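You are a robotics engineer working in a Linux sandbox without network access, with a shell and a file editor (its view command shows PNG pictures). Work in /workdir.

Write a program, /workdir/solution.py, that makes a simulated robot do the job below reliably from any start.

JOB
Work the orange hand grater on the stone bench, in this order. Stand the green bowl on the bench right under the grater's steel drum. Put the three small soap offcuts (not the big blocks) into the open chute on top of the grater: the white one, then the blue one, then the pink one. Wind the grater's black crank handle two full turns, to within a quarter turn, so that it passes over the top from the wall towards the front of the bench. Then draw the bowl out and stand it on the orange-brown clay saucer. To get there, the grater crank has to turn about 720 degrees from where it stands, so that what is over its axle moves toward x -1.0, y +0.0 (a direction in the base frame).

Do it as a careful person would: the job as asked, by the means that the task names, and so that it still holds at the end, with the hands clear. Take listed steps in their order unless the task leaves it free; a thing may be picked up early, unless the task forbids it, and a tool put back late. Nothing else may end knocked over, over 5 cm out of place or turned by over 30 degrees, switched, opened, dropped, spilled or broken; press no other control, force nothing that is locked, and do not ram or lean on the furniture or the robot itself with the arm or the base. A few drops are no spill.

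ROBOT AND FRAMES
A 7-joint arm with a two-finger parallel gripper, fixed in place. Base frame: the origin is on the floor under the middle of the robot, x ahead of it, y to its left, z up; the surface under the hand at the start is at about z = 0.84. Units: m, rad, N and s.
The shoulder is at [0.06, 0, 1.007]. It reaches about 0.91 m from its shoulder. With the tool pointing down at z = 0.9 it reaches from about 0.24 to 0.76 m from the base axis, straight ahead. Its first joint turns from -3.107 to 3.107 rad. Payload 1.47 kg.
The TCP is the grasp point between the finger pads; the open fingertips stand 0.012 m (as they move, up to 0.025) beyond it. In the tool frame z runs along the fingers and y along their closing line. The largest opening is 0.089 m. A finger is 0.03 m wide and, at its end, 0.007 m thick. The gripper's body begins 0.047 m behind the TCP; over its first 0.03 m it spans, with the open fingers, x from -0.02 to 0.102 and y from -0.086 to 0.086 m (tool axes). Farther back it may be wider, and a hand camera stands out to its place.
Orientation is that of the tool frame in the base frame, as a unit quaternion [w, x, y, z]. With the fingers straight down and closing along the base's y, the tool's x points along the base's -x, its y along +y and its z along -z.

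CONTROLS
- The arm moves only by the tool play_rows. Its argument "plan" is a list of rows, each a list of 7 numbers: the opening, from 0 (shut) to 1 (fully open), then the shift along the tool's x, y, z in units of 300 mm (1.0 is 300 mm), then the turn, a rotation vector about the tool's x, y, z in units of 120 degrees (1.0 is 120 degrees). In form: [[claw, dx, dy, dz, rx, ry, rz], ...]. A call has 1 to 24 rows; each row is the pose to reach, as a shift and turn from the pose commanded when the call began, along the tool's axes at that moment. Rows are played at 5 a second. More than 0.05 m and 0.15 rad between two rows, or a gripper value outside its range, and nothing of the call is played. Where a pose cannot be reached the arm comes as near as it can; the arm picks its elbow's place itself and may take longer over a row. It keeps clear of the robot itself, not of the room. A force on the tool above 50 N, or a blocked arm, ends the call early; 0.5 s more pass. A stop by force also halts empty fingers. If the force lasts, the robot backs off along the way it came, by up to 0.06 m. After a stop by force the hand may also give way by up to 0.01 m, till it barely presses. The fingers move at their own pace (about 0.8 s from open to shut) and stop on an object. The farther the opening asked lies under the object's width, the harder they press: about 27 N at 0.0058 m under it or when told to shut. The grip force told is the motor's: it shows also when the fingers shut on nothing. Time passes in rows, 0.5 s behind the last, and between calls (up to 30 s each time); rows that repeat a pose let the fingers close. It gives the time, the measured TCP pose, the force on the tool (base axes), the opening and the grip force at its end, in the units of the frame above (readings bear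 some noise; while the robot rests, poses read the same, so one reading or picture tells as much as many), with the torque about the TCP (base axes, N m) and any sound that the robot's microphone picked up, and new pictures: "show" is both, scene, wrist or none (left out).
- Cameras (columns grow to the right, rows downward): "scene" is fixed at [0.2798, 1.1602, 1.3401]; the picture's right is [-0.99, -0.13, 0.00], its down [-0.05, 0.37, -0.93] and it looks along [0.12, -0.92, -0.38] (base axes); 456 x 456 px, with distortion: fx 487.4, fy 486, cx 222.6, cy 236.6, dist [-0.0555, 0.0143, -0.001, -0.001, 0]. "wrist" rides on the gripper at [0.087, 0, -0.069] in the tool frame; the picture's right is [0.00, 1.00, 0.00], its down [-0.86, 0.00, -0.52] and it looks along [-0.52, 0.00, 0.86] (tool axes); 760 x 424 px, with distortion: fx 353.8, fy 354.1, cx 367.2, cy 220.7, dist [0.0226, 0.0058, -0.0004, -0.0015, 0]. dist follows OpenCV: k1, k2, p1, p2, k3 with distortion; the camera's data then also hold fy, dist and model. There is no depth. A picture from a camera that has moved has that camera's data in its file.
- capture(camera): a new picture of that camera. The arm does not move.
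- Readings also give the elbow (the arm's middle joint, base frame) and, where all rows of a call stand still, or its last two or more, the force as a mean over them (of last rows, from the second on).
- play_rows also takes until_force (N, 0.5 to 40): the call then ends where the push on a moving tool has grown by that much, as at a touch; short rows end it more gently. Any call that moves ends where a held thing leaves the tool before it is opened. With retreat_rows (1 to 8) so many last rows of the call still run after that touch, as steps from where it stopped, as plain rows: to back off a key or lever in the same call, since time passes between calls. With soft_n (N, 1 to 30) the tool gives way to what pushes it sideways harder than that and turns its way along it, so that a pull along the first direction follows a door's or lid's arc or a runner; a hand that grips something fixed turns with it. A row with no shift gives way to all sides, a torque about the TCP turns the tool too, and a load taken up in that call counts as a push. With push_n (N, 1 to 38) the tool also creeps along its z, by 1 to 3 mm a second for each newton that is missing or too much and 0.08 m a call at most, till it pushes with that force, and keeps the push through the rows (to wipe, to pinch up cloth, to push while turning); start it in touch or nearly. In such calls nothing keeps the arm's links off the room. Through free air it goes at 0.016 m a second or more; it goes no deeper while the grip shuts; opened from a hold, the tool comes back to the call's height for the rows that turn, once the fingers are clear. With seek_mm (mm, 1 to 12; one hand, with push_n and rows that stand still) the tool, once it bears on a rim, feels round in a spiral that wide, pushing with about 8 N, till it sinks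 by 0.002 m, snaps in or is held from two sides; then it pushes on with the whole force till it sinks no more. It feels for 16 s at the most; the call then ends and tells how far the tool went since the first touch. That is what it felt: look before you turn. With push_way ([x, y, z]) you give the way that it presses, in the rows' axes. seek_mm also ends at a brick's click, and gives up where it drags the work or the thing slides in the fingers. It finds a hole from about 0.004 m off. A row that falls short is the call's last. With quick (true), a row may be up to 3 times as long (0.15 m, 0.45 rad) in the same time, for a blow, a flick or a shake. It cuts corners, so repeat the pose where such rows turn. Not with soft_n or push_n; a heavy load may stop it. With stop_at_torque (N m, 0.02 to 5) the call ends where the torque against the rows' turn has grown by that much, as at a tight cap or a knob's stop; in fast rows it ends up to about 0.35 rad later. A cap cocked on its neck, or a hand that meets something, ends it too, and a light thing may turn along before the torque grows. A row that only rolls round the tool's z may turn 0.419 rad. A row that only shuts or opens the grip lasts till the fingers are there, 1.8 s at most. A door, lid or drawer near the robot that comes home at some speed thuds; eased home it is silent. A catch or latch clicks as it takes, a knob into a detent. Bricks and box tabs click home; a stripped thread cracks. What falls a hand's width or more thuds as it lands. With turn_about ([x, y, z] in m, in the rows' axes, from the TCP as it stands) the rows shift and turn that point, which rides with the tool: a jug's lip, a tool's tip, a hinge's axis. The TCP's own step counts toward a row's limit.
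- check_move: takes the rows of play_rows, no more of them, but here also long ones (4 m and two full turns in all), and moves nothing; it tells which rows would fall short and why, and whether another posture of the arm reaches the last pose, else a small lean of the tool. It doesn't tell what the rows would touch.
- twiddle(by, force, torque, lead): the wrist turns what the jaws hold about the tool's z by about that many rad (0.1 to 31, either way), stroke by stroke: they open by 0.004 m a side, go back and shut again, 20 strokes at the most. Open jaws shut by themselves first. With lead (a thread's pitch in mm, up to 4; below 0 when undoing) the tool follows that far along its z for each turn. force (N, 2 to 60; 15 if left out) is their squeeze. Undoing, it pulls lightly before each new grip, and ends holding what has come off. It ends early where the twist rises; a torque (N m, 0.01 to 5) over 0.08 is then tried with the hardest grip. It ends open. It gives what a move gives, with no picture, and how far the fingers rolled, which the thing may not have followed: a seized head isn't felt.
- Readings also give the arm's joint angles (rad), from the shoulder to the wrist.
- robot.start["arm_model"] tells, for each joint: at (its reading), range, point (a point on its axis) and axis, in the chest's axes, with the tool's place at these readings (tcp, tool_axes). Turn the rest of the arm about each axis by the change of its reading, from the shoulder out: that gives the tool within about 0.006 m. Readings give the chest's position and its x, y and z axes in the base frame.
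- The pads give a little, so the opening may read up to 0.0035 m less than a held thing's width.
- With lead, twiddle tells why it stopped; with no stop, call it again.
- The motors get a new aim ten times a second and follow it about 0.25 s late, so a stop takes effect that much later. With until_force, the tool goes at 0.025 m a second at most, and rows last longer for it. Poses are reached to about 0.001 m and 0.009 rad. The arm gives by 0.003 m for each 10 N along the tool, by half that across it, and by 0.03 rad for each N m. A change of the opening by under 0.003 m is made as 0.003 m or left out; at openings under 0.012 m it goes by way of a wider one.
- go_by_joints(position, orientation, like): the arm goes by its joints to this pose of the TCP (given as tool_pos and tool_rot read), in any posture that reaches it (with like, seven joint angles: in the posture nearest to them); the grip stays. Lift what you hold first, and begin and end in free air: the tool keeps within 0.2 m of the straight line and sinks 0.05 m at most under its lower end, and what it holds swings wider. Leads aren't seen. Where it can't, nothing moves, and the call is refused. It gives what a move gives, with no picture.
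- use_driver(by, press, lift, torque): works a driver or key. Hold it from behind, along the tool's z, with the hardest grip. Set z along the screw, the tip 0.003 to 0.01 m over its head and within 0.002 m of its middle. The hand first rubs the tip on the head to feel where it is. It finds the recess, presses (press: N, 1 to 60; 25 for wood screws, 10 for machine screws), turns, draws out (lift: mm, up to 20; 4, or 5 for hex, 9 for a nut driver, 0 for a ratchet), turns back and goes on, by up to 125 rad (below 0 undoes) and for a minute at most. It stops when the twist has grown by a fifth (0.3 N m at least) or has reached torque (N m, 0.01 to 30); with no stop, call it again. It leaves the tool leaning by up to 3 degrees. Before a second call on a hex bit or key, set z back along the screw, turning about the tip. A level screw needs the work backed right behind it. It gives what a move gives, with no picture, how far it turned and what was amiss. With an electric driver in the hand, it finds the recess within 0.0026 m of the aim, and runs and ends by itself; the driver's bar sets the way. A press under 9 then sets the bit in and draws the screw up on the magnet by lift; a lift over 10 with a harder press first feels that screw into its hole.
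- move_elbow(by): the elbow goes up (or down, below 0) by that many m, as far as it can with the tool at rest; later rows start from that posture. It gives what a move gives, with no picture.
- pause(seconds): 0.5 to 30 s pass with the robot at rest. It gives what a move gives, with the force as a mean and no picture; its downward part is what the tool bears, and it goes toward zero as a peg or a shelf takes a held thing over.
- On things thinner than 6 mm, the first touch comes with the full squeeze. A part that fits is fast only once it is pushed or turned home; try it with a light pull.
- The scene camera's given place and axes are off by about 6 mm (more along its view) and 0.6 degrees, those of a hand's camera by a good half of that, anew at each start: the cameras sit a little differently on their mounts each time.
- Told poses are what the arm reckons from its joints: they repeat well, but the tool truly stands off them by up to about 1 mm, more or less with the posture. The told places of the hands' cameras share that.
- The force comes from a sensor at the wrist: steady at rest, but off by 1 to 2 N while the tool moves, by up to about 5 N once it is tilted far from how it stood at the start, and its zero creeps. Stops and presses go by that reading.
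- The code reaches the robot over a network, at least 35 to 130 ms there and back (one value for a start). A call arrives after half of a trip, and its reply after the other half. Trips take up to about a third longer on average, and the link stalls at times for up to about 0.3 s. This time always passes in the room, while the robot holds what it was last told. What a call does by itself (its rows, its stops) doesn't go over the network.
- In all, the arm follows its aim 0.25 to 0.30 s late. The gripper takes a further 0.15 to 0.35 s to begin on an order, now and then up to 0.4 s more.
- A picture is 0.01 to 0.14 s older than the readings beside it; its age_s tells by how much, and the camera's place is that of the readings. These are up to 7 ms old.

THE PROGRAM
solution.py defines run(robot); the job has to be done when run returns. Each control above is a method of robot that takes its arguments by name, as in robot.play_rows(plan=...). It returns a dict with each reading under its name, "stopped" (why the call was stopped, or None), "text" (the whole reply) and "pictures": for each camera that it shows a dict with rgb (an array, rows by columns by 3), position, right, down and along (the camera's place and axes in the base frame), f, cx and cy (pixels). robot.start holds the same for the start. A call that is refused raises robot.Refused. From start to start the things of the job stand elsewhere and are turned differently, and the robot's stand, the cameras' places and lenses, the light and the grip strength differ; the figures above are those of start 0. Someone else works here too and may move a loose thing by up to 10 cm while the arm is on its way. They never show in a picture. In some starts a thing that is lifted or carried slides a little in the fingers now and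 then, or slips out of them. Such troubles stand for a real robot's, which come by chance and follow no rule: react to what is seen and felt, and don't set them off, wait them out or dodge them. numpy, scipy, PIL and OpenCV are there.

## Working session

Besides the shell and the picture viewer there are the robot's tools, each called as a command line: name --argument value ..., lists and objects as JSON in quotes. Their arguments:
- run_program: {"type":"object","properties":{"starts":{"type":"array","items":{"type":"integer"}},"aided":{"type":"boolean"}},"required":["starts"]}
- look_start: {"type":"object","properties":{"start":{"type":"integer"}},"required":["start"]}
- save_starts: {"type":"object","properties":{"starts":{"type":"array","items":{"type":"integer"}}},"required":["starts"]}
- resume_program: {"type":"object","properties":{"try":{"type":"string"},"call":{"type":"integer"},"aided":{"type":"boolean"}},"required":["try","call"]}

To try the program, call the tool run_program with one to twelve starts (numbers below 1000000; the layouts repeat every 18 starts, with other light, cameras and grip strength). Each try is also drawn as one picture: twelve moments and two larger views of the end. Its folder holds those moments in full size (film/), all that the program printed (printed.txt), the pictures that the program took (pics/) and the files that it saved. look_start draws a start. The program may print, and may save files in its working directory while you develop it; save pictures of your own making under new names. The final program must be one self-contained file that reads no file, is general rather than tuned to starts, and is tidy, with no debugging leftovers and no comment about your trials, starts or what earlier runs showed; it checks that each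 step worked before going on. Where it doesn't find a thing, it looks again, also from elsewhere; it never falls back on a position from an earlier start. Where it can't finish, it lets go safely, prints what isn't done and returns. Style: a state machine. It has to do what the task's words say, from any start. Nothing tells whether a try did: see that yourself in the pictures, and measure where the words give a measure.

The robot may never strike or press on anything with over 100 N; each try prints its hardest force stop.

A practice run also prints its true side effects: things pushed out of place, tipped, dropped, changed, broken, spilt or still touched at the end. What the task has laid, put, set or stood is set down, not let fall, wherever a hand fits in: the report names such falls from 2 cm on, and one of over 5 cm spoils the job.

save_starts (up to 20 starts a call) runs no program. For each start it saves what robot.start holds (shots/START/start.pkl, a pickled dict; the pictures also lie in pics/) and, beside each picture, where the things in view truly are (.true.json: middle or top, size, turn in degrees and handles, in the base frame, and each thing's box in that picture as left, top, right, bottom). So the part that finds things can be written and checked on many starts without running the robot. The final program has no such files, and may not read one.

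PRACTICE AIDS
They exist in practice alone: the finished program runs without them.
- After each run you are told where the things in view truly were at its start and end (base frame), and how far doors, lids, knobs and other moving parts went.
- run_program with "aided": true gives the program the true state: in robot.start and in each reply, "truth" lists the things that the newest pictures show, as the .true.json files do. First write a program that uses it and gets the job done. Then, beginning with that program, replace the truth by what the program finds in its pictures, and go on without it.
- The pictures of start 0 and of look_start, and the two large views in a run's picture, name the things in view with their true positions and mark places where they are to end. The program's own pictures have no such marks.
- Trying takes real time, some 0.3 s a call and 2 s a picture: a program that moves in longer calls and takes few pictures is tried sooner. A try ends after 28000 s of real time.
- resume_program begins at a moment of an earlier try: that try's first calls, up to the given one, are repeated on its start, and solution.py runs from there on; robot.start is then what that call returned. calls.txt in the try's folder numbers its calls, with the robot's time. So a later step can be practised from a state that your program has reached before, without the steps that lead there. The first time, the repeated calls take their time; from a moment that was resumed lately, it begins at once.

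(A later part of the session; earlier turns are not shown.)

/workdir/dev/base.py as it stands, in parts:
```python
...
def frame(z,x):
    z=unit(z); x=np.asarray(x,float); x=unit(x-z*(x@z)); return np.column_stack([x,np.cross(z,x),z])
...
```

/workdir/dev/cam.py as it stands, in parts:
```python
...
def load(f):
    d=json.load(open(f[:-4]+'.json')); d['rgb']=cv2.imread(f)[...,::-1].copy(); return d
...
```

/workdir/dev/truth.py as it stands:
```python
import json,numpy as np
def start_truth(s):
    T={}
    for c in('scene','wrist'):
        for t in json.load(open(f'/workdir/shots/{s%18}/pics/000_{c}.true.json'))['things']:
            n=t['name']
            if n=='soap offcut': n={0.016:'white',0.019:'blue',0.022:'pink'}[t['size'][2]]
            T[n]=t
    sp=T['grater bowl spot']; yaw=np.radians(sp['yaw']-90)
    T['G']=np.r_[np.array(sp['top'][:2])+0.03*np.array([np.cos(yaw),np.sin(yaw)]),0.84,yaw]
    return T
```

View /tmp/a.png

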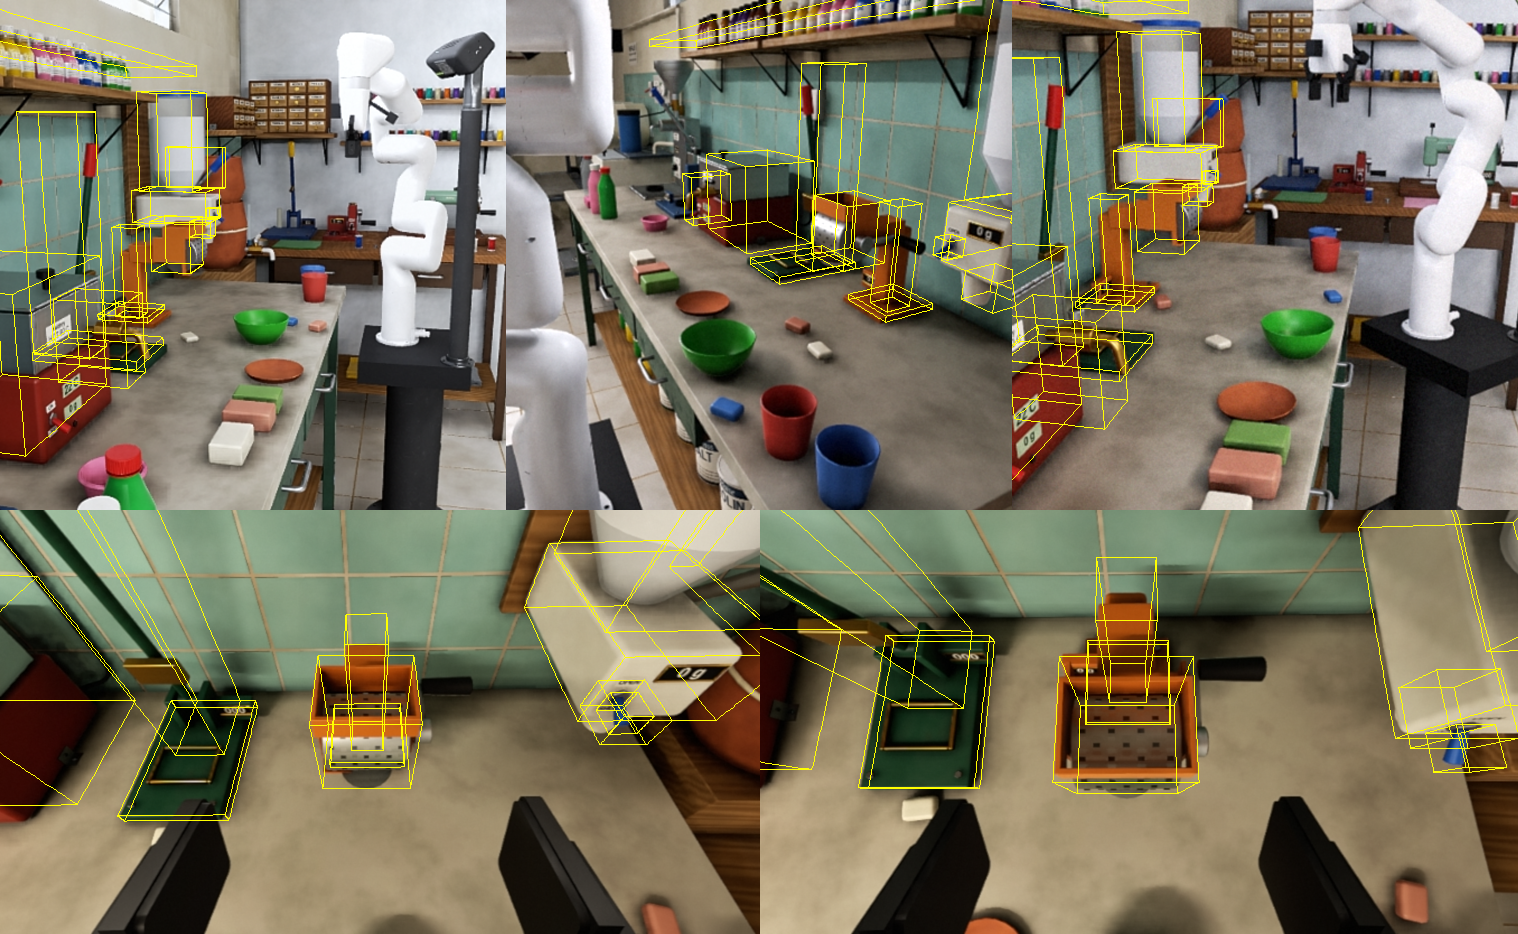

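```bash
mkdir -p /workdir/src; cd /workdir; cat > src/1_geometry.py <<'E'
"""Grate three soap offcuts into the green bowl and stand the bowl on the saucer.

A pose is (x, y, z, yaw, pitch, lean) in the base frame. At zero angles the fingers point down
and the hand camera is on the +x side. Pitch tips the fingers about their closing line towards
the camera's side; lean tips them along the closing line.

The grater's frame has its origin on the bench under the middle of the chute, with u towards
the wall, v to the left and h up.
"""
import itertools
from dataclasses import dataclass, replace

import cv2
import numpy as np
from scipy.ndimage import map_coordinates
from scipy.optimize import least_squares
from scipy.spatial.transform import Rotation

rad = np.radians

BENCH_Z = 0.84
FULL_OPENING = 0.089
FINGER_HALF_WIDTH = 0.015
CAMERA_PLACE = np.array([0.087, 0.0, -0.069])
CAMERA_TILT = rad(31.2)

# The grater, in its own frame.
CHUTE_OUTER = (0.041, 0.057)
CHUTE_INNER = (0.037, 0.053)
CHUTE_BOTTOM, CHUTE_TOP = 0.246, 0.274
DRUM_TOP = 0.248
SPOUT_U = -0.03
AXLE_H = 0.2
CRANK_RADIUS = 0.08
HANDLE_V = (-0.148, -0.08)
HANDLE_WIDTH = 0.026

# Keep-out boxes (u, u, v, v, h, h) of the grater and the other fittings of its bench.
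FITTINGS = [
    (-0.048, 0.065, -0.058, 0.058, 0.150, 0.274),  # drum and chute
    (-0.056, 0.000, -0.026, 0.058, 0.138, 0.150),  # spout
    (-0.017, 0.017, -0.080, -0.058, 0.183, 0.217),  # hub
    (0.065, 0.190, -0.032, 0.032, 0.180, 0.250),  # neck
    (0.110, 0.190, -0.032, 0.090, 0.000, 0.180),  # post and counter
    (0.072, 0.215, -0.068, 0.068, 0.000, 0.015),  # foot plate
    (0.000, 0.240, -0.420, -0.258, 0.220, 0.320),  # doser
    (0.000, 0.070, -0.370, -0.310, 0.170, 0.220),  # its nozzle
    (-0.035, 0.000, -0.300, -0.270, 0.235, 0.270),  # its gate lever
    (0.045, 0.240, -0.425, -0.255, 0.320, 0.620),  # its hopper
    (-0.025, 0.170, -0.420, -0.385, 0.320, 0.450),  # its lever
    (-0.029, 0.220, 0.230, 0.402, 0.000, 0.020),  # press plate
    (0.090, 0.240, 0.265, 0.365, 0.000, 0.550),  # press lever
    (-0.030, 0.240, 0.500, 0.800, 0.000, 0.270),  # melter
    (-0.140, 0.000, 0.590, 0.680, 0.080, 0.230),  # its tap
    (0.030, 0.240, -0.250, 1.500, 0.580, 0.900),  # shelf
    (0.235, 0.500, -1.500, 1.500, 0.000, 1.000),  # wall
]
WORK_AREA = (-0.43, 0.14, -0.56, 0.62)


@dataclass(frozen=True)
class Shape:
    """A convex thing: outlines of (height, half length, half width, corner radius)."""
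    levels: tuple

    @property
    def height(self):
        return self.levels[-1][0]

    @property
    def half(self):
        return np.max(self.levels, axis=0)[1:3]

    @property
    def corner(self):
        return np.max(self.levels, axis=0)[3]

    @property
    def is_round(self):
        return self.corner >= self.half[0]

    def points(self):
        angles = np.linspace(0, 2 * np.pi, 48, endpoint=False) + np.pi / 48
        c, s = np.cos(angles), np.sin(angles)
        return np.vstack([np.c_[np.sign(c) * (a - r) + r * c, np.sign(s) * (b - r) + r * s,
                                np.full(48, h)] for h, a, b, r in self.levels])


def turned_shape(*profile):
    return Shape(tuple((h, r, r, r) for h, r in profile))


def bar_shape(length, width, height, edge=0.005):
    return Shape(tuple((h, length / 2 - inset, width / 2 - inset, edge - inset)
                       for h, inset in ((0, 0.8 * edge), (0.3 * edge, 0.3 * edge), (edge, 0),
                                        (height - edge, 0), (height - 0.3 * edge, 0.3 * edge),
                                        (height, 0.8 * edge))))


OFFCUT_LENGTH, OFFCUT_WIDTH = 0.05, 0.034
OFFCUTS = ("white offcut", "blue offcut", "pink offcut")
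BOWL_WALL_LEAN = rad(19)
SAUCER_FLOOR = 0.007
CUP = turned_shape((0, 0.031), (0.08, 0.0395))
BLOCK = bar_shape(0.09, 0.058, 0.036)
KINDS = {
    "bowl": ("green", turned_shape((0, 0.031), (0.01, 0.0435), (0.02, 0.0515), (0.03, 0.0575),
                                   (0.045, 0.064), (0.06, 0.069))),
    "saucer": ("clay", turned_shape((0, 0.04), (0.013, 0.063))),
    "white offcut": ("white", bar_shape(OFFCUT_LENGTH, OFFCUT_WIDTH, 0.016)),
    "blue offcut": ("blue", bar_shape(OFFCUT_LENGTH, OFFCUT_WIDTH, 0.019)),
    "pink offcut": ("pink", bar_shape(OFFCUT_LENGTH, OFFCUT_WIDTH, 0.022)),
    "red cup": ("red", CUP),
    "blue cup": ("blue", CUP),
    "green block": ("lime", BLOCK),
    "pink block": ("pink", BLOCK),
    "white block": ("white", BLOCK),
}


def wrap(angle):
    return (angle + np.pi) % (2 * np.pi) - np.pi


def heading(angle):
    return np.array([np.cos(angle), np.sin(angle), 0.0])


def about_z(angle):
    c, s = np.cos(angle), np.sin(angle)
    return np.array([[c, -s, 0], [s, c, 0], [0, 0, 1]])


def axes(pose):
    """The tool's x, y and z as columns."""
    cp, sp, cl, sl = np.cos(pose[4]), np.sin(pose[4]), np.cos(pose[5]), np.sin(pose[5])
    lean = np.array([[1, 0, 0], [0, cl, -sl], [0, sl, cl]])
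    pitch = np.array([[cp, 0, sp], [0, -1, 0], [sp, 0, -cp]])
    return about_z(pose[3]) @ lean @ pitch


def shifted(pose, shift):
    return np.r_[pose[:3] + shift, pose[3:]]


def raised(pose, height):
    return shifted(pose, (0, 0, height))


def backed(pose, distance):
    return shifted(pose, -distance * axes(pose)[:, 2])


def pose_with(point, place, yaw, pitch=0.0, lean=0.0):
    """The pose that brings a point of the tool frame to a place."""
    pose = np.r_[place, yaw, pitch, lean]
    return shifted(pose, -axes(pose) @ point)


def viewing_pose(target, distance, yaw, slant=0.0):
    """The pose whose camera looks at a target, slanting from the vertical along the yaw."""
    along = heading(yaw) * np.sin(slant) - np.array([0, 0, np.cos(slant)])
    return pose_with(CAMERA_PLACE, target - distance * along, yaw, CAMERA_TILT + slant)


def fingertip(opening):
    """How far the fingertips stand beyond the TCP."""
    return np.sqrt(0.055 ** 2 - (opening / 2 - 0.009) ** 2) - 0.03


@dataclass(frozen=True)
class Place:
    """An upright frame: where the grater stands, or a thing's foot."""
    origin: np.ndarray
    yaw: float

    def to_base(self, *points):
        return np.squeeze(np.asarray(points, float) @ about_z(self.yaw).T + self.origin)

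    def to_local(self, points):
        return (np.asarray(points, float) - self.origin) @ about_z(self.yaw)


@dataclass(frozen=True)
class Thing(Place):
    shape: Shape
    score: float = 1.0

    def distance_to(self, point):
        return np.linalg.norm(self.origin[:2] - point[:2])

    def prism(self):
        z = self.origin[2]
        return [*self.origin[:2], z + self.shape.height / 2, self.yaw, *self.shape.half,
                self.shape.height / 2, self.shape.corner]
E
cat > src/2_planning.py <<'E'


# ---------------------------------------------------------------------------- planning

class Kinematics:
    """The arm's joints, from the model that comes with the start."""

    def __init__(self, start):
        model = start["arm_model"]
        chest, turn = np.array(start["chest position"]), np.array(start["chest axes"]).T
        self.rest, self.limits = np.array(model["at"]), np.array(model["range"])
        self.points = np.array(model["point"]) @ turn.T + chest
        self.joint_axes = np.array(model["axis"]) @ turn.T
        self.joint_axes /= np.linalg.norm(self.joint_axes, axis=1, keepdims=True)
        self.tcp = turn @ model["tcp"] + chest
        self.tool = turn @ np.array(model["tool_axes"]).T
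        self.shoulder = self.points[0]

    def azimuth(self, point):
        return np.arctan2(point[1] - self.shoulder[1], point[0] - self.shoulder[0])

    def forward(self, joints):
        """The TCP, the tool's axes, and each joint's point and axis."""
        turn, shift = np.eye(3), np.zeros(3)
        points, joint_axes = np.empty((7, 3)), np.empty((7, 3))
        for i in range(7):
            points[i], joint_axes[i] = turn @ self.points[i] + shift, turn @ self.joint_axes[i]
            step = cv2.Rodrigues(joint_axes[i] * (joints[i] - self.rest[i]))[0]
            turn, shift = step @ turn, step @ (shift - points[i]) + points[i]
        return turn @ self.tcp + shift, turn @ self.tool, points, joint_axes

    def follow(self, joints, pose, steps=6):
        """Joints for a pose by the least change, as the arm picks them, and what is missing."""
        wanted = axes(pose)
        for _ in range(steps):
            tcp, tool, points, joint_axes = self.forward(joints)
            error = np.r_[pose[:3] - tcp, 0.3 * cv2.Rodrigues(wanted @ tool.T)[0].ravel()]
            if np.linalg.norm(error) < 5e-4:
                break
            jacobian = np.vstack([np.cross(joint_axes, tcp - points).T, 0.3 * joint_axes.T])
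            change = jacobian.T @ np.linalg.solve(jacobian @ jacobian.T + 1e-4 * np.eye(6), error)
            joints = joints + change * min(1.0, 0.3 / np.abs(change).max())
        return joints, np.linalg.norm(error), points, joint_axes

    def easy_posture(self, pose):
        """Joints for a pose with the elbow up and the upper arm untwisted."""
        azimuth = self.azimuth(pose)
        joints = np.array([azimuth, -0.4, 0, 1.9, 0, 1.2, azimuth - pose[3]])
        for _ in range(6):
            joints[[0, 2]] += 0.5 * joints[2] * np.array([1, -1])
            joints = self.follow(joints, pose, steps=12)[0]
        return joints

    def slack(self, joints):
        """The angle left to the nearest joint limit or to the stretched elbow."""
        return min((joints - self.limits[:, 0]).min(), (self.limits[:, 1] - joints).min(),
                   joints[3] - 0.7)


def finger_balls(opening):
    """Balls (x, y, z, radius) in the tool frame that fill the fingers."""
    tip = fingertip(opening)
    return np.array([(x, side * (opening / 2 + radius), tip - depth, radius)
                     for side in (-1, 1) for x in (-0.011, 0, 0.011)
                     for depth, radius in ((0.003, 0.004), (0.016, 0.007), (0.027, 0.007),
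                                           (0.038, 0.007))])


def hand_balls(opening):
    """The same for the knuckles, the body, its connector box and the camera."""
    swing = np.arccos((opening / 2 - 0.009) / 0.055) - rad(25.5)
    knuckle = np.array([0.035 + 0.046 * np.cos(swing), -0.091 + 0.046 * np.sin(swing)])
    root = np.array([opening / 2 + 0.012, fingertip(opening) - 0.05])
    balls = [(0, side * y, z, 0.011) for side in (-1, 1)
             for y, z in (knuckle, (knuckle + root) / 2, root)]
    balls += [(x, y, -0.058, 0.012) for x in (-0.011, 0.011) for y in np.linspace(-0.043, 0.043, 6)]
    balls += [(x, y, z, 0.02) for z, half in ((-0.08, 0.009), (-0.105, 0.014), (-0.13, 0.018))
              for x in (-half, half) for y in np.linspace(-0.034, 0.034, 4)]
    balls += [(-0.047, y, z, 0.013) for y in (-0.008, 0.008) for z in (-0.09, -0.108)]
    balls += [(0, 0, z, 0.044) for z in (-0.165, -0.2, -0.24)]
    balls += [(0.087, 0, -0.076, 0.02), (0.068, 0, -0.095, 0.009), (0.05, 0, -0.11, 0.009)]
    return np.array(balls)


def load_balls(thing, pose):
    """The same for a thing that the tool holds at this pose."""
    points = (thing.to_base(thing.shape.points()[::3]) - pose[:3]) @ axes(pose)
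    return np.c_[points, np.zeros(len(points))]


def placed(balls, pose):
    return np.c_[balls[:, :3] @ axes(pose).T + pose[:3], balls[:, 3]]


def arm_balls(points, joint_axes):
    """Balls in the base frame that fill the wrist and the forearm."""
    elbow, wrist = points[3], points[5]
    middles = [wrist + offset * joint_axes[5] for offset in (-0.04, 0, 0.04)]
    middles += [wrist - offset * joint_axes[4] for offset in (0.07, 0.14, 0.21)]
    middles += [(elbow + middles[-1]) / 2, elbow]
    return np.c_[middles, np.full(len(middles), 0.058)]


def gap_to(prisms, balls):
    """The least gap between balls and upright prisms with rounded corners."""
    if not len(prisms):
        return 1.0
    offset = balls[:, None, :3] - prisms[:, :3]
    c, s, corner = np.cos(prisms[:, 3]), np.sin(prisms[:, 3]), prisms[:, 7]
    a = np.abs(offset[..., 0] * c + offset[..., 1] * s) - prisms[:, 4] + corner
    b = np.abs(offset[..., 1] * c - offset[..., 0] * s) - prisms[:, 5] + corner
    side = np.hypot(np.maximum(a, 0), np.maximum(b, 0)) + np.minimum(np.maximum(a, b), 0) - corner
    up = np.abs(offset[..., 2]) - prisms[:, 6]
    gap = np.hypot(np.maximum(side, 0), np.maximum(up, 0)) + np.minimum(np.maximum(side, up), 0)
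    return (gap - balls[:, 3:]).min()


def between(start, waypoints, step=0.04, turn=0.13, pivot=np.zeros(3)):
    """Poses in short steps through the waypoints; the tool point `pivot` goes straight."""
    poses = []
    for end in waypoints:
        a, b = (shifted(pose, axes(pose) @ pivot) for pose in (start, end))
        angle = np.abs(b[3:] - a[3:]).sum()
        length = np.linalg.norm(b[:3] - a[:3]) + angle * np.linalg.norm(pivot)
        count = int(np.ceil(max(length / step, angle / turn, 1)))
        for k in range(1, count + 1):
            middle = a + (b - a) * k / count
            poses.append(pose_with(pivot, middle[:3], *middle[3:]))
        start = end
    return poses


class Room:
    """What is known to stand where, and how much room a move leaves."""

    ROOMY = 0.02

    def __init__(self, kinematics):
        self.kinematics = kinematics
        self.grater = None
        self.crank_angle = 0.0
        self.things = {}

    def handle(self, angle, v):
        return self.grater.to_base((CRANK_RADIUS * np.cos(angle), v,
                                    AXLE_H + CRANK_RADIUS * np.sin(angle)))

    def spot(self):
        return self.grater.to_base((SPOUT_U, 0, 0))

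    def obstacles(self, without=(), extra=()):
        prisms = [thing.prism() for name, thing in self.things.items() if name not in without]
        prisms += [thing.prism() for thing in extra]
        if self.grater is not None:
            for box in np.reshape(FITTINGS, (-1, 3, 2)):
                prisms.append([*self.grater.to_base(box.mean(axis=1)), self.grater.yaw,
                               *(box[:, 1] - box[:, 0]) / 2, 0])
            if "handle" not in without:
                prisms.append([*self.handle(self.crank_angle, np.mean(HANDLE_V)), self.grater.yaw,
                               HANDLE_WIDTH / 2, np.ptp(HANDLE_V) / 2, HANDLE_WIDTH / 2, 0])
        return np.reshape(prisms, (-1, 8))

    def hand_room(self, poses, opening, obstacles, load=None):
        """The least gap that the hand and its load leave at these poses."""
        bench = BENCH_Z if self.grater is None else self.grater.origin[2]
        column = [*self.kinematics.shoulder[:2], bench, 0, 0.075, 0.075, 0.25, 0.075]
        ends = finger_balls(opening) if load is None else np.vstack([finger_balls(opening), load])
        body = hand_balls(opening)
        ends, body = (np.vstack([placed(balls, pose) for pose in poses]) for balls in (ends, body))
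        return min(gap_to(np.vstack([obstacles, column]), np.vstack([ends, body])),
                   (body[:, 2] - body[:, 3]).min() - bench)

    def arm_room(self, joints, poses, obstacles):
        """The least gap of the arm's links, or less where it runs short of reach or joint
        travel; and the joints at the end."""
        bench = BENCH_Z if self.grater is None else self.grater.origin[2]
        enough = min(0.15, self.kinematics.slack(joints) - 0.01)
        room, balls = 1.0, []
        for pose in poses:
            joints, missing, points, joint_axes = self.kinematics.follow(joints, pose)
            slack = self.kinematics.slack(joints)
            if missing > 0.003 or slack < enough - 0.1:
                return -1.0, joints
            room = min(room, self.ROOMY + 0.15 * (slack - enough))
            balls.append(arm_balls(points, joint_axes))
        balls = np.vstack(balls)
        return min(room, gap_to(obstacles, balls), (balls[:, 2] - balls[:, 3]).min() - bench), joints

    def unwound(self, pose):
        """The same pose, with the yaw that keeps the last joint within its half turn."""
        azimuth = self.kinematics.azimuth(pose)
        return np.r_[pose[:3], azimuth + wrap(pose[3] - azimuth), pose[4:]]

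    def detours(self, start, end):
        """Ways from one pose to another, the plainest first."""
        yield [end]
        for lift in (0.02, 0.05, 0.1, 0.2):
            level = max(start[2], end[2], min(start[2], end[2]) + lift)
            yield [raised(start, level - start[2]), raised(end, level - end[2]), end]
            if self.grater is None:
                continue
            for lane in (-0.17, -0.26):
                a, b = (shifted(pose, heading(self.grater.yaw)
                                * min(0, lane - self.grater.to_local(pose[:3])[0]))
                        for pose in (start, end))
                a, b = (raised(pose, max(0, min(start[2], end[2]) + lift - pose[2]))
                        for pose in (a, b))
                yield [a, b, end]
                yield [a, raised(b, level - b[2]), end]
                yield [np.r_[(a[:3] + b[:3]) / 2, (start[3:] + end[3:]) / 2], end]
                yield [np.r_[a[:3], self.kinematics.azimuth(a), rad(20), 0], b, end] \
                    if False else [np.r_[a[:3], end[3:]], b, end]

    def route(self, joints, start, end, opening, obstacles, load=None, pivot=np.zeros(3)):
        """The first roomy way, or else the roomiest: (gap, waypoints, joints at the end)."""
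        wanted = min(self.ROOMY, self.hand_room([start, end], opening, obstacles, load) - 0.002)
        best = (-1.0, [end], joints)
        for waypoints in self.detours(start, end):
            room = self.hand_room(between(start, waypoints, 0.02, pivot=pivot), opening,
                                  obstacles, load)
            if room <= max(best[0], min(0.0, wanted)):
                continue
            arm, last = self.arm_room(joints, between(start, waypoints, pivot=pivot), obstacles)
            if min(room, arm) > best[0]:
                best = (min(room, arm), waypoints, last)
            if best[0] >= wanted:
                break
        return best
E
python3 - <<'E'
import re
p='/workdir/src/2_planning.py'; s=open(p).read()
s=s.replace("""                yield [np.r_[a[:3], self.kinematics.azimuth(a), rad(20), 0], b, end] \\
                    if False else [np.r_[a[:3], end[3:]], b, end]
""","""                yield [np.r_[a[:3], end[3:]], b, end]
""")
open(p,'w').write(s)
E
cat > dev/off.py <<'E'
import sys,pickle,glob,time; sys.path.insert(0,'/workdir/dev')
from truth import start_truth
for f in sorted(glob.glob('/workdir/src/*.py')): exec(compile(open(f).read(),f,'exec'))
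np.set_printoptions(precision=3,suppress=True,linewidth=190)
def layout(s):
    d=pickle.load(open(f'/workdir/shots/{s}/start.pkl','rb')); T=start_truth(s); K=Kinematics(d); R=Room(K)
    R.grater=Place(T['G'][:3],T['G'][3])
    for n,k in (('bowl','grating bowl'),('saucer','drip dish'),('white offcut','white'),('blue offcut','blue'),('pink offcut','pink')):
        R.things[n]=Thing(np.r_[T[k]['centre'][:2],0.84],rad(T[k]['yaw']),KINDS[n][1])
    R.things['red cup']=Thing(R.grater.to_base((-0.31,-0.31,0)),0,CUP); R.things['blue cup']=Thing(R.grater.to_base((-0.29,-0.42,0)),0,CUP)
    return d,K,R
E
cat > /tmp/k.py <<'E'
exec(open('/workdir/dev/off.py').read())
def crank(R,a,l,p,v): return pose_with(np.array([0,0,0.004]),R.handle(a,v),R.grater.yaw-np.pi/2,-p,l)
for l0,S,p,v in ((15,40,20,-0.115),(10,40,20,-0.115),(10,30,20,-0.115),(20,40,20,-0.115),(15,45,20,-0.115),(15,40,25,-0.112),(25,40,20,-0.115)):
  print('cfg',l0,S,p,v)
  for s in (0,3,5,6,15):
    d,K,R=layout(s); R.things['bowl']=replace(R.things['bowl'],origin=R.spot()); O=R.obstacles(without=['handle',*OFFCUTS])
    q=K.easy_posture(crank(R,0,rad(l0),rad(p),v)); hs=[];ar=[];Q=[]
    for k in range(720//S):
        ps=[crank(R,rad(k*S+i*S/8),rad(l0+i*S/8),rad(p),v) for i in range(1,9)]+[crank(R,rad(k*S+S),rad(l0+S-i*S/6),rad(p),v) for i in range(1,7)]
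        hs.append(R.hand_room(ps,0.036,O)); a,q=R.arm_room(q,ps,O); ar.append(a); Q.append(q)
    Q=np.array(Q); print(s,'hand',round(min(hs),3),np.argmin(hs)*S,'arm',round(min(ar),3),'q3',np.round(Q[::3,2],1),'end',q)
E
python3 /tmp/k.py
```

```text
cfg 15 40 20 -0.115
0 hand 0.01 280 arm 0.038 q3 [ 0.   0.1 -0.2 -0.1  0.  -0.3] end [ 0.134  0.402 -0.216  1.404  0.494  1.146  1.308]
3 hand 0.01 280 arm 0.044 q3 [ 0.   0.1 -0.2 -0.1 -0.  -0.3] end [-0.633  0.297 -0.312  1.551  0.521  1.147  1.207]
5 hand 0.01 280 arm 0.01 q3 [0.  0.1 0.1 0.1 0.3 0.2] end [-0.956  0.748  0.145  0.862  0.279  1.316  1.408]
6 hand 0.01 280 arm 0.024 q3 [ 0.   0.2 -0.1  0.   0.3 -0.1] end [0.129 0.411 0.014 1.397 0.351 1.052 1.534]
15 hand 0.01 280 arm 0.025 q3 [-0.   0.  -0.  -0.1 -0.1 -0.1] end [ 0.208  0.642 -0.144  1.046  0.439  1.192  1.52 ]
cfg 10 40 20 -0.115
0 hand 0.01 280 arm 0.023 q3 [ 0.   0.1 -0.1  0.   0.1 -0.1] end [-0.011  0.473 -0.037  1.266  0.392  1.266  1.404]
3 hand 0.01 280 arm 0.029 q3 [ 0.   0.1 -0.1 -0.   0.1 -0.1] end [-0.828  0.355 -0.087  1.432  0.42   1.254  1.304]
5 hand 0.01 640 arm -1.0 q3 [0.3 0.3 0.3 0.3 0.3 0.3] end [-0.726  1.802  0.325 -0.916  0.131  1.518  1.328]
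6 hand 0.01 280 arm 0.012 q3 [ 0.   0.1 -0.  -0.   0.1 -0.1] end [ 0.174  0.49  -0.066  1.251  0.383  1.209  1.558]
15 hand 0.01 280 arm 0.007 q3 [-0.   0.  -0.  -0.1 -0.1 -0.2] end [ 0.191  0.771 -0.174  0.806  0.464  1.386  1.574]
cfg 10 30 20 -0.115
0 hand 0.01 270 arm 0.021 q3 [0.  0.  0.1 0.  0.  0.1 0.1 0. ] end [-0.07   0.472  0.047  1.269  0.351  1.257  1.425]
3 hand 0.01 630 arm 0.027 q3 [0.  0.  0.1 0.  0.1 0.1 0.1 0.1] end [-0.961  0.354  0.081  1.436  0.358  1.237  1.339]
5 hand 0.01 270 arm -1.0 q3 [0.3 0.3 0.3 0.3 0.3 0.3 0.3 0.3] end [-0.765  1.671  0.303 -0.754  0.108  1.63   1.391]
6 hand 0.01 270 arm 0.012 q3 [-0.   0.   0.  -0.  -0.1 -0.1 -0.  -0.1] end [ 0.221  0.493 -0.134  1.249  0.418  1.218  1.541]
15 hand 0.01 270 arm -1.0 q3 [-0.  -0.  -0.  -0.1 -0.1 -0.1 -0.1 -0.2] end [ 0.187  0.772 -0.166  0.803  0.458  1.386  1.577]
cfg 20 40 20 -0.115
0 hand 0.01 280 arm 0.055 q3 [ 0.1  0.1 -0.3 -0.2 -0.  -0.5] end [ 0.284  0.35  -0.379  1.524  0.585  1.031  1.215]
3 hand 0.01 640 arm 0.059 q3 [ 0.   0.  -0.4 -0.3 -0.1 -0.5] end [-0.459  0.251 -0.492  1.659  0.602  1.039  1.119]
5 hand 0.01 640 arm 0.048 q3 [0.1 0.2 0.1 0.2 0.3 0.2] end [-0.988  0.633  0.179  1.086  0.298  1.13   1.347]
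6 hand 0.01 280 arm -1.0 q3 [ 0.1  0.3 -0.1  0.2 -0.6 -0.7] end [ 0.565  0.391 -0.519  1.505  0.611  0.982  1.357]
15 hand 0.01 280 arm 0.038 q3 [ 0.  -0.  -0.1 -0.1 -0.1 -0.2] end [ 0.22   0.551 -0.126  1.221  0.437  1.024  1.47 ]
cfg 15 45 20 -0.115
0 hand 0.01 270 arm 0.043 q3 [ 0.1  0.  -0.3 -0.1 -0.3 -0.3] end [ 0.208  0.41  -0.314  1.401  0.538  1.161  1.285]
3 hand 0.01 270 arm 0.048 q3 [ 0.   0.  -0.3 -0.2 -0.2 -0.4] end [-0.556  0.306 -0.406  1.549  0.554  1.159  1.189]
5 hand 0.01 270 arm 0.015 q3 [0.1 0.1 0.1 0.3 0.3 0.2] end [-0.974  0.753  0.182  0.857  0.25   1.315  1.419]
6 hand 0.01 270 arm -1.0 q3 [ 0.1 -0.1  0.1  0.3  0.1  0.2] end [0.021 0.414 0.155 1.401 0.283 1.039 1.57 ]
15 hand 0.01 270 arm 0.028 q3 [ 0.  -0.1 -0.1 -0.1 -0.3 -0.1] end [ 0.198  0.64  -0.127  1.047  0.428  1.189  1.524]
cfg 15 40 25 -0.112
0 hand 0.002 320 arm 0.031 q3 [ 0.   0.1 -0.1 -0.   0.  -0.2] end [ 0.054  0.41  -0.145  1.401  0.562  1.166  1.258]
3 hand 0.002 320 arm 0.035 q3 [ 0.   0.  -0.1 -0.1 -0.  -0.3] end [-0.726  0.309 -0.236  1.54   0.593  1.181  1.155]
5 hand 0.002 320 arm 0.011 q3 [0.  0.1 0.1 0.2 0.3 0.2] end [-1.019  0.774  0.231  0.845  0.305  1.33   1.386]
6 hand 0.002 320 arm 0.023 q3 [ 0.   0.1 -0.2 -0.1  0.  -0.3] end [ 0.295  0.424 -0.236  1.401  0.578  1.093  1.395]
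15 hand 0.002 320 arm 0.018 q3 [ 0.   0.1 -0.   0.   0.1  0. ] end [0.083 0.635 0.031 1.071 0.425 1.164 1.501]
cfg 25 40 20 -0.115
0 hand 0.01 280 arm 0.059 q3 [ 0.1  0.  -0.5 -0.3 -1.3 -0.5] end [ 0.364  0.3   -0.444  1.633  0.641  0.907  1.137]
3 hand 0.01 640 arm 0.059 q3 [ 0.  -0.  -0.6 -0.5 -0.1 -0.6] end [-0.375  0.201 -0.558  1.759  0.651  0.918  1.046]
5 hand 0.01 640 arm 0.055 q3 [0.1 0.2 0.1 0.2 0.4 0.2] end [-1.026  0.552  0.223  1.253  0.322  0.968  1.287]
6 hand 0.01 280 arm -1.0 q3 [ 0.2  0.3 -0.1  0.3  0.3 -0.1] end [0.06  0.295 0.121 1.636 0.351 0.76  1.46 ]
15 hand 0.01 280 arm -1.0 q3 [ 0.1  0.1 -0.1  1.7  1.7  1.8] end [-0.12   1.28   1.85   0.567  1.592 -1.347 -1.18 ]
```

```bash
cd /workdir; cat > src/3_arm.py <<'E'


# ---------------------------------------------------------------------------- moving

class Trouble(Exception):
    """A step didn't work; the state machine decides what to do next."""


class Arm:
    """Plays poses on the robot and keeps its latest readings."""

    ROWS_PER_CALL = 24

    def __init__(self, robot):
        self.robot = robot
        self.reading = robot.start
        self.kinematics = Kinematics(robot.start)
        self.opening = FULL_OPENING
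        azimuth = self.kinematics.azimuth(self.reading["tool_pos"])
        self.pose = self.measured(azimuth - self.joints[6])

    @property
    def joints(self):
        return np.array(self.reading["joint angles"])

    @property
    def width(self):
        return self.reading["opening"]

    def measured(self, near_yaw):
        w, x, y, z = self.reading["tool_rot"]
        turn = Rotation.from_quat([x, y, z, w]) * Rotation.from_rotvec([np.pi, 0, 0])
        yaw, lean, pitch = turn.as_euler("ZXY")
        return np.r_[self.reading["tool_pos"], near_yaw + wrap(yaw - near_yaw), -pitch, lean]

    def play(self, poses, loaded=False, **options):
        """Plays one call; returns why it stopped, or None. Under a load the arm gives, so the
        next rows then count from the last pose asked instead of the measured one."""
        tool = axes(self.pose)
        plan = [[self.opening / FULL_OPENING, *(pose[:3] - self.pose[:3]) @ tool / 0.3,
                 *Rotation.from_matrix(tool.T @ axes(pose)).as_rotvec() / rad(120)]
                for pose in poses]
        self.reading = self.robot.play_rows(plan=np.array(plan).tolist(), **options)
        stopped = self.reading["stopped"]
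        if loaded and not stopped:
            self.pose = poses[-1]
        else:
            self.pose = self.measured((self.pose[3] + poses[-1][3]) / 2)
        return stopped

    def move(self, *waypoints, step=0.04, turn=0.13, pivot=np.zeros(3), **options):
        """Goes through the waypoints; returns why it stopped short, or None."""
        poses = between(self.pose, waypoints, step, turn, pivot)
        while poses:
            count = 1
            while count < min(len(poses), self.ROWS_PER_CALL) and \
                    np.abs(poses[count][3:] - self.pose[3:]).sum() < 2.6:
                count += 1
            part, poses = poses[:count], poses[count:]
            if stopped := self.play(part, **options):
                return stopped
            if np.linalg.norm(self.pose[:3] - part[-1][:3]) > 0.012 or \
                    np.abs(self.pose[3:] - part[-1][3:]).max() > 0.06:
                return "the arm fell short"
            if poses:
                poses = between(self.pose, poses[:1], 0.048, 0.145) + poses[1:]
        return None

    def go(self, *waypoints, **options):
        """A move that is expected to meet nothing."""
        if stopped := self.move(*waypoints, **options):
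            raise Trouble(stopped)

    def grip(self, opening):
        closing, self.opening = opening < self.opening, opening
        self.play([self.pose] * 2, loaded=closing)

    def untwist(self):
        """Brings the elbow back up where it has wandered; for free air only."""
        if abs(self.joints[2]) < 1.1:
            return
        x, y, z, w = Rotation.from_matrix(axes(self.pose)).as_quat().tolist()
        try:
            self.reading = self.robot.go_by_joints(
                position=self.pose[:3].tolist(), orientation=[w, x, y, z],
                like=self.kinematics.easy_posture(self.pose).tolist())
        except self.robot.Refused:
            return
        self.pose = self.measured(self.pose[3])
E
cat > dev/collect.py <<'E'

import pickle
def run(robot):
    arm=Arm(robot); room=Room(arm.kinematics)
    sp=[t for t in robot.start['truth'] if t['name']=='grater bowl spot'][0]; yaw=rad(sp['yaw']-90)
    G=room.grater=Place(np.r_[sp['top'][:2],0.84]+0.03*heading(yaw),yaw)
    out=[dict(robot.start)]
    def look(p,tag):
        p=room.unwound(p)
        r,way,q=room.route(arm.joints,arm.pose,p,arm.opening,room.obstacles())
        if r<0.01: print(tag,'no route',r); return
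        st=arm.move(*way)
        c=robot.capture(camera='wrist')
        print(tag,round(r,3),len(way),st,np.round(q-arm.joints,2),arm.joints)
        out.append({**arm.reading,**c,'tag':tag})
    top=G.to_base((0,0,CHUTE_TOP))
    look(viewing_pose(top,0.38,yaw,rad(38)),'g0')
    look(viewing_pose(top,0.27,yaw+rad(50),rad(22)),'g1')
    look(viewing_pose(top,0.23,yaw,rad(8)),'g2')
    look(viewing_pose(top,0.27,yaw-rad(40),rad(25)),'g3')
    for v in (0.27,0.0,-0.25):
        look(viewing_pose(G.to_base((-0.24,v,0)),0.54,yaw,rad(-6)),f's{v}')
    pickle.dump(out,open('views.pkl','wb'))
E
cat src/1*.py src/2*.py src/3*.py dev/collect.py > solution.py
```

```text
(no output)
```

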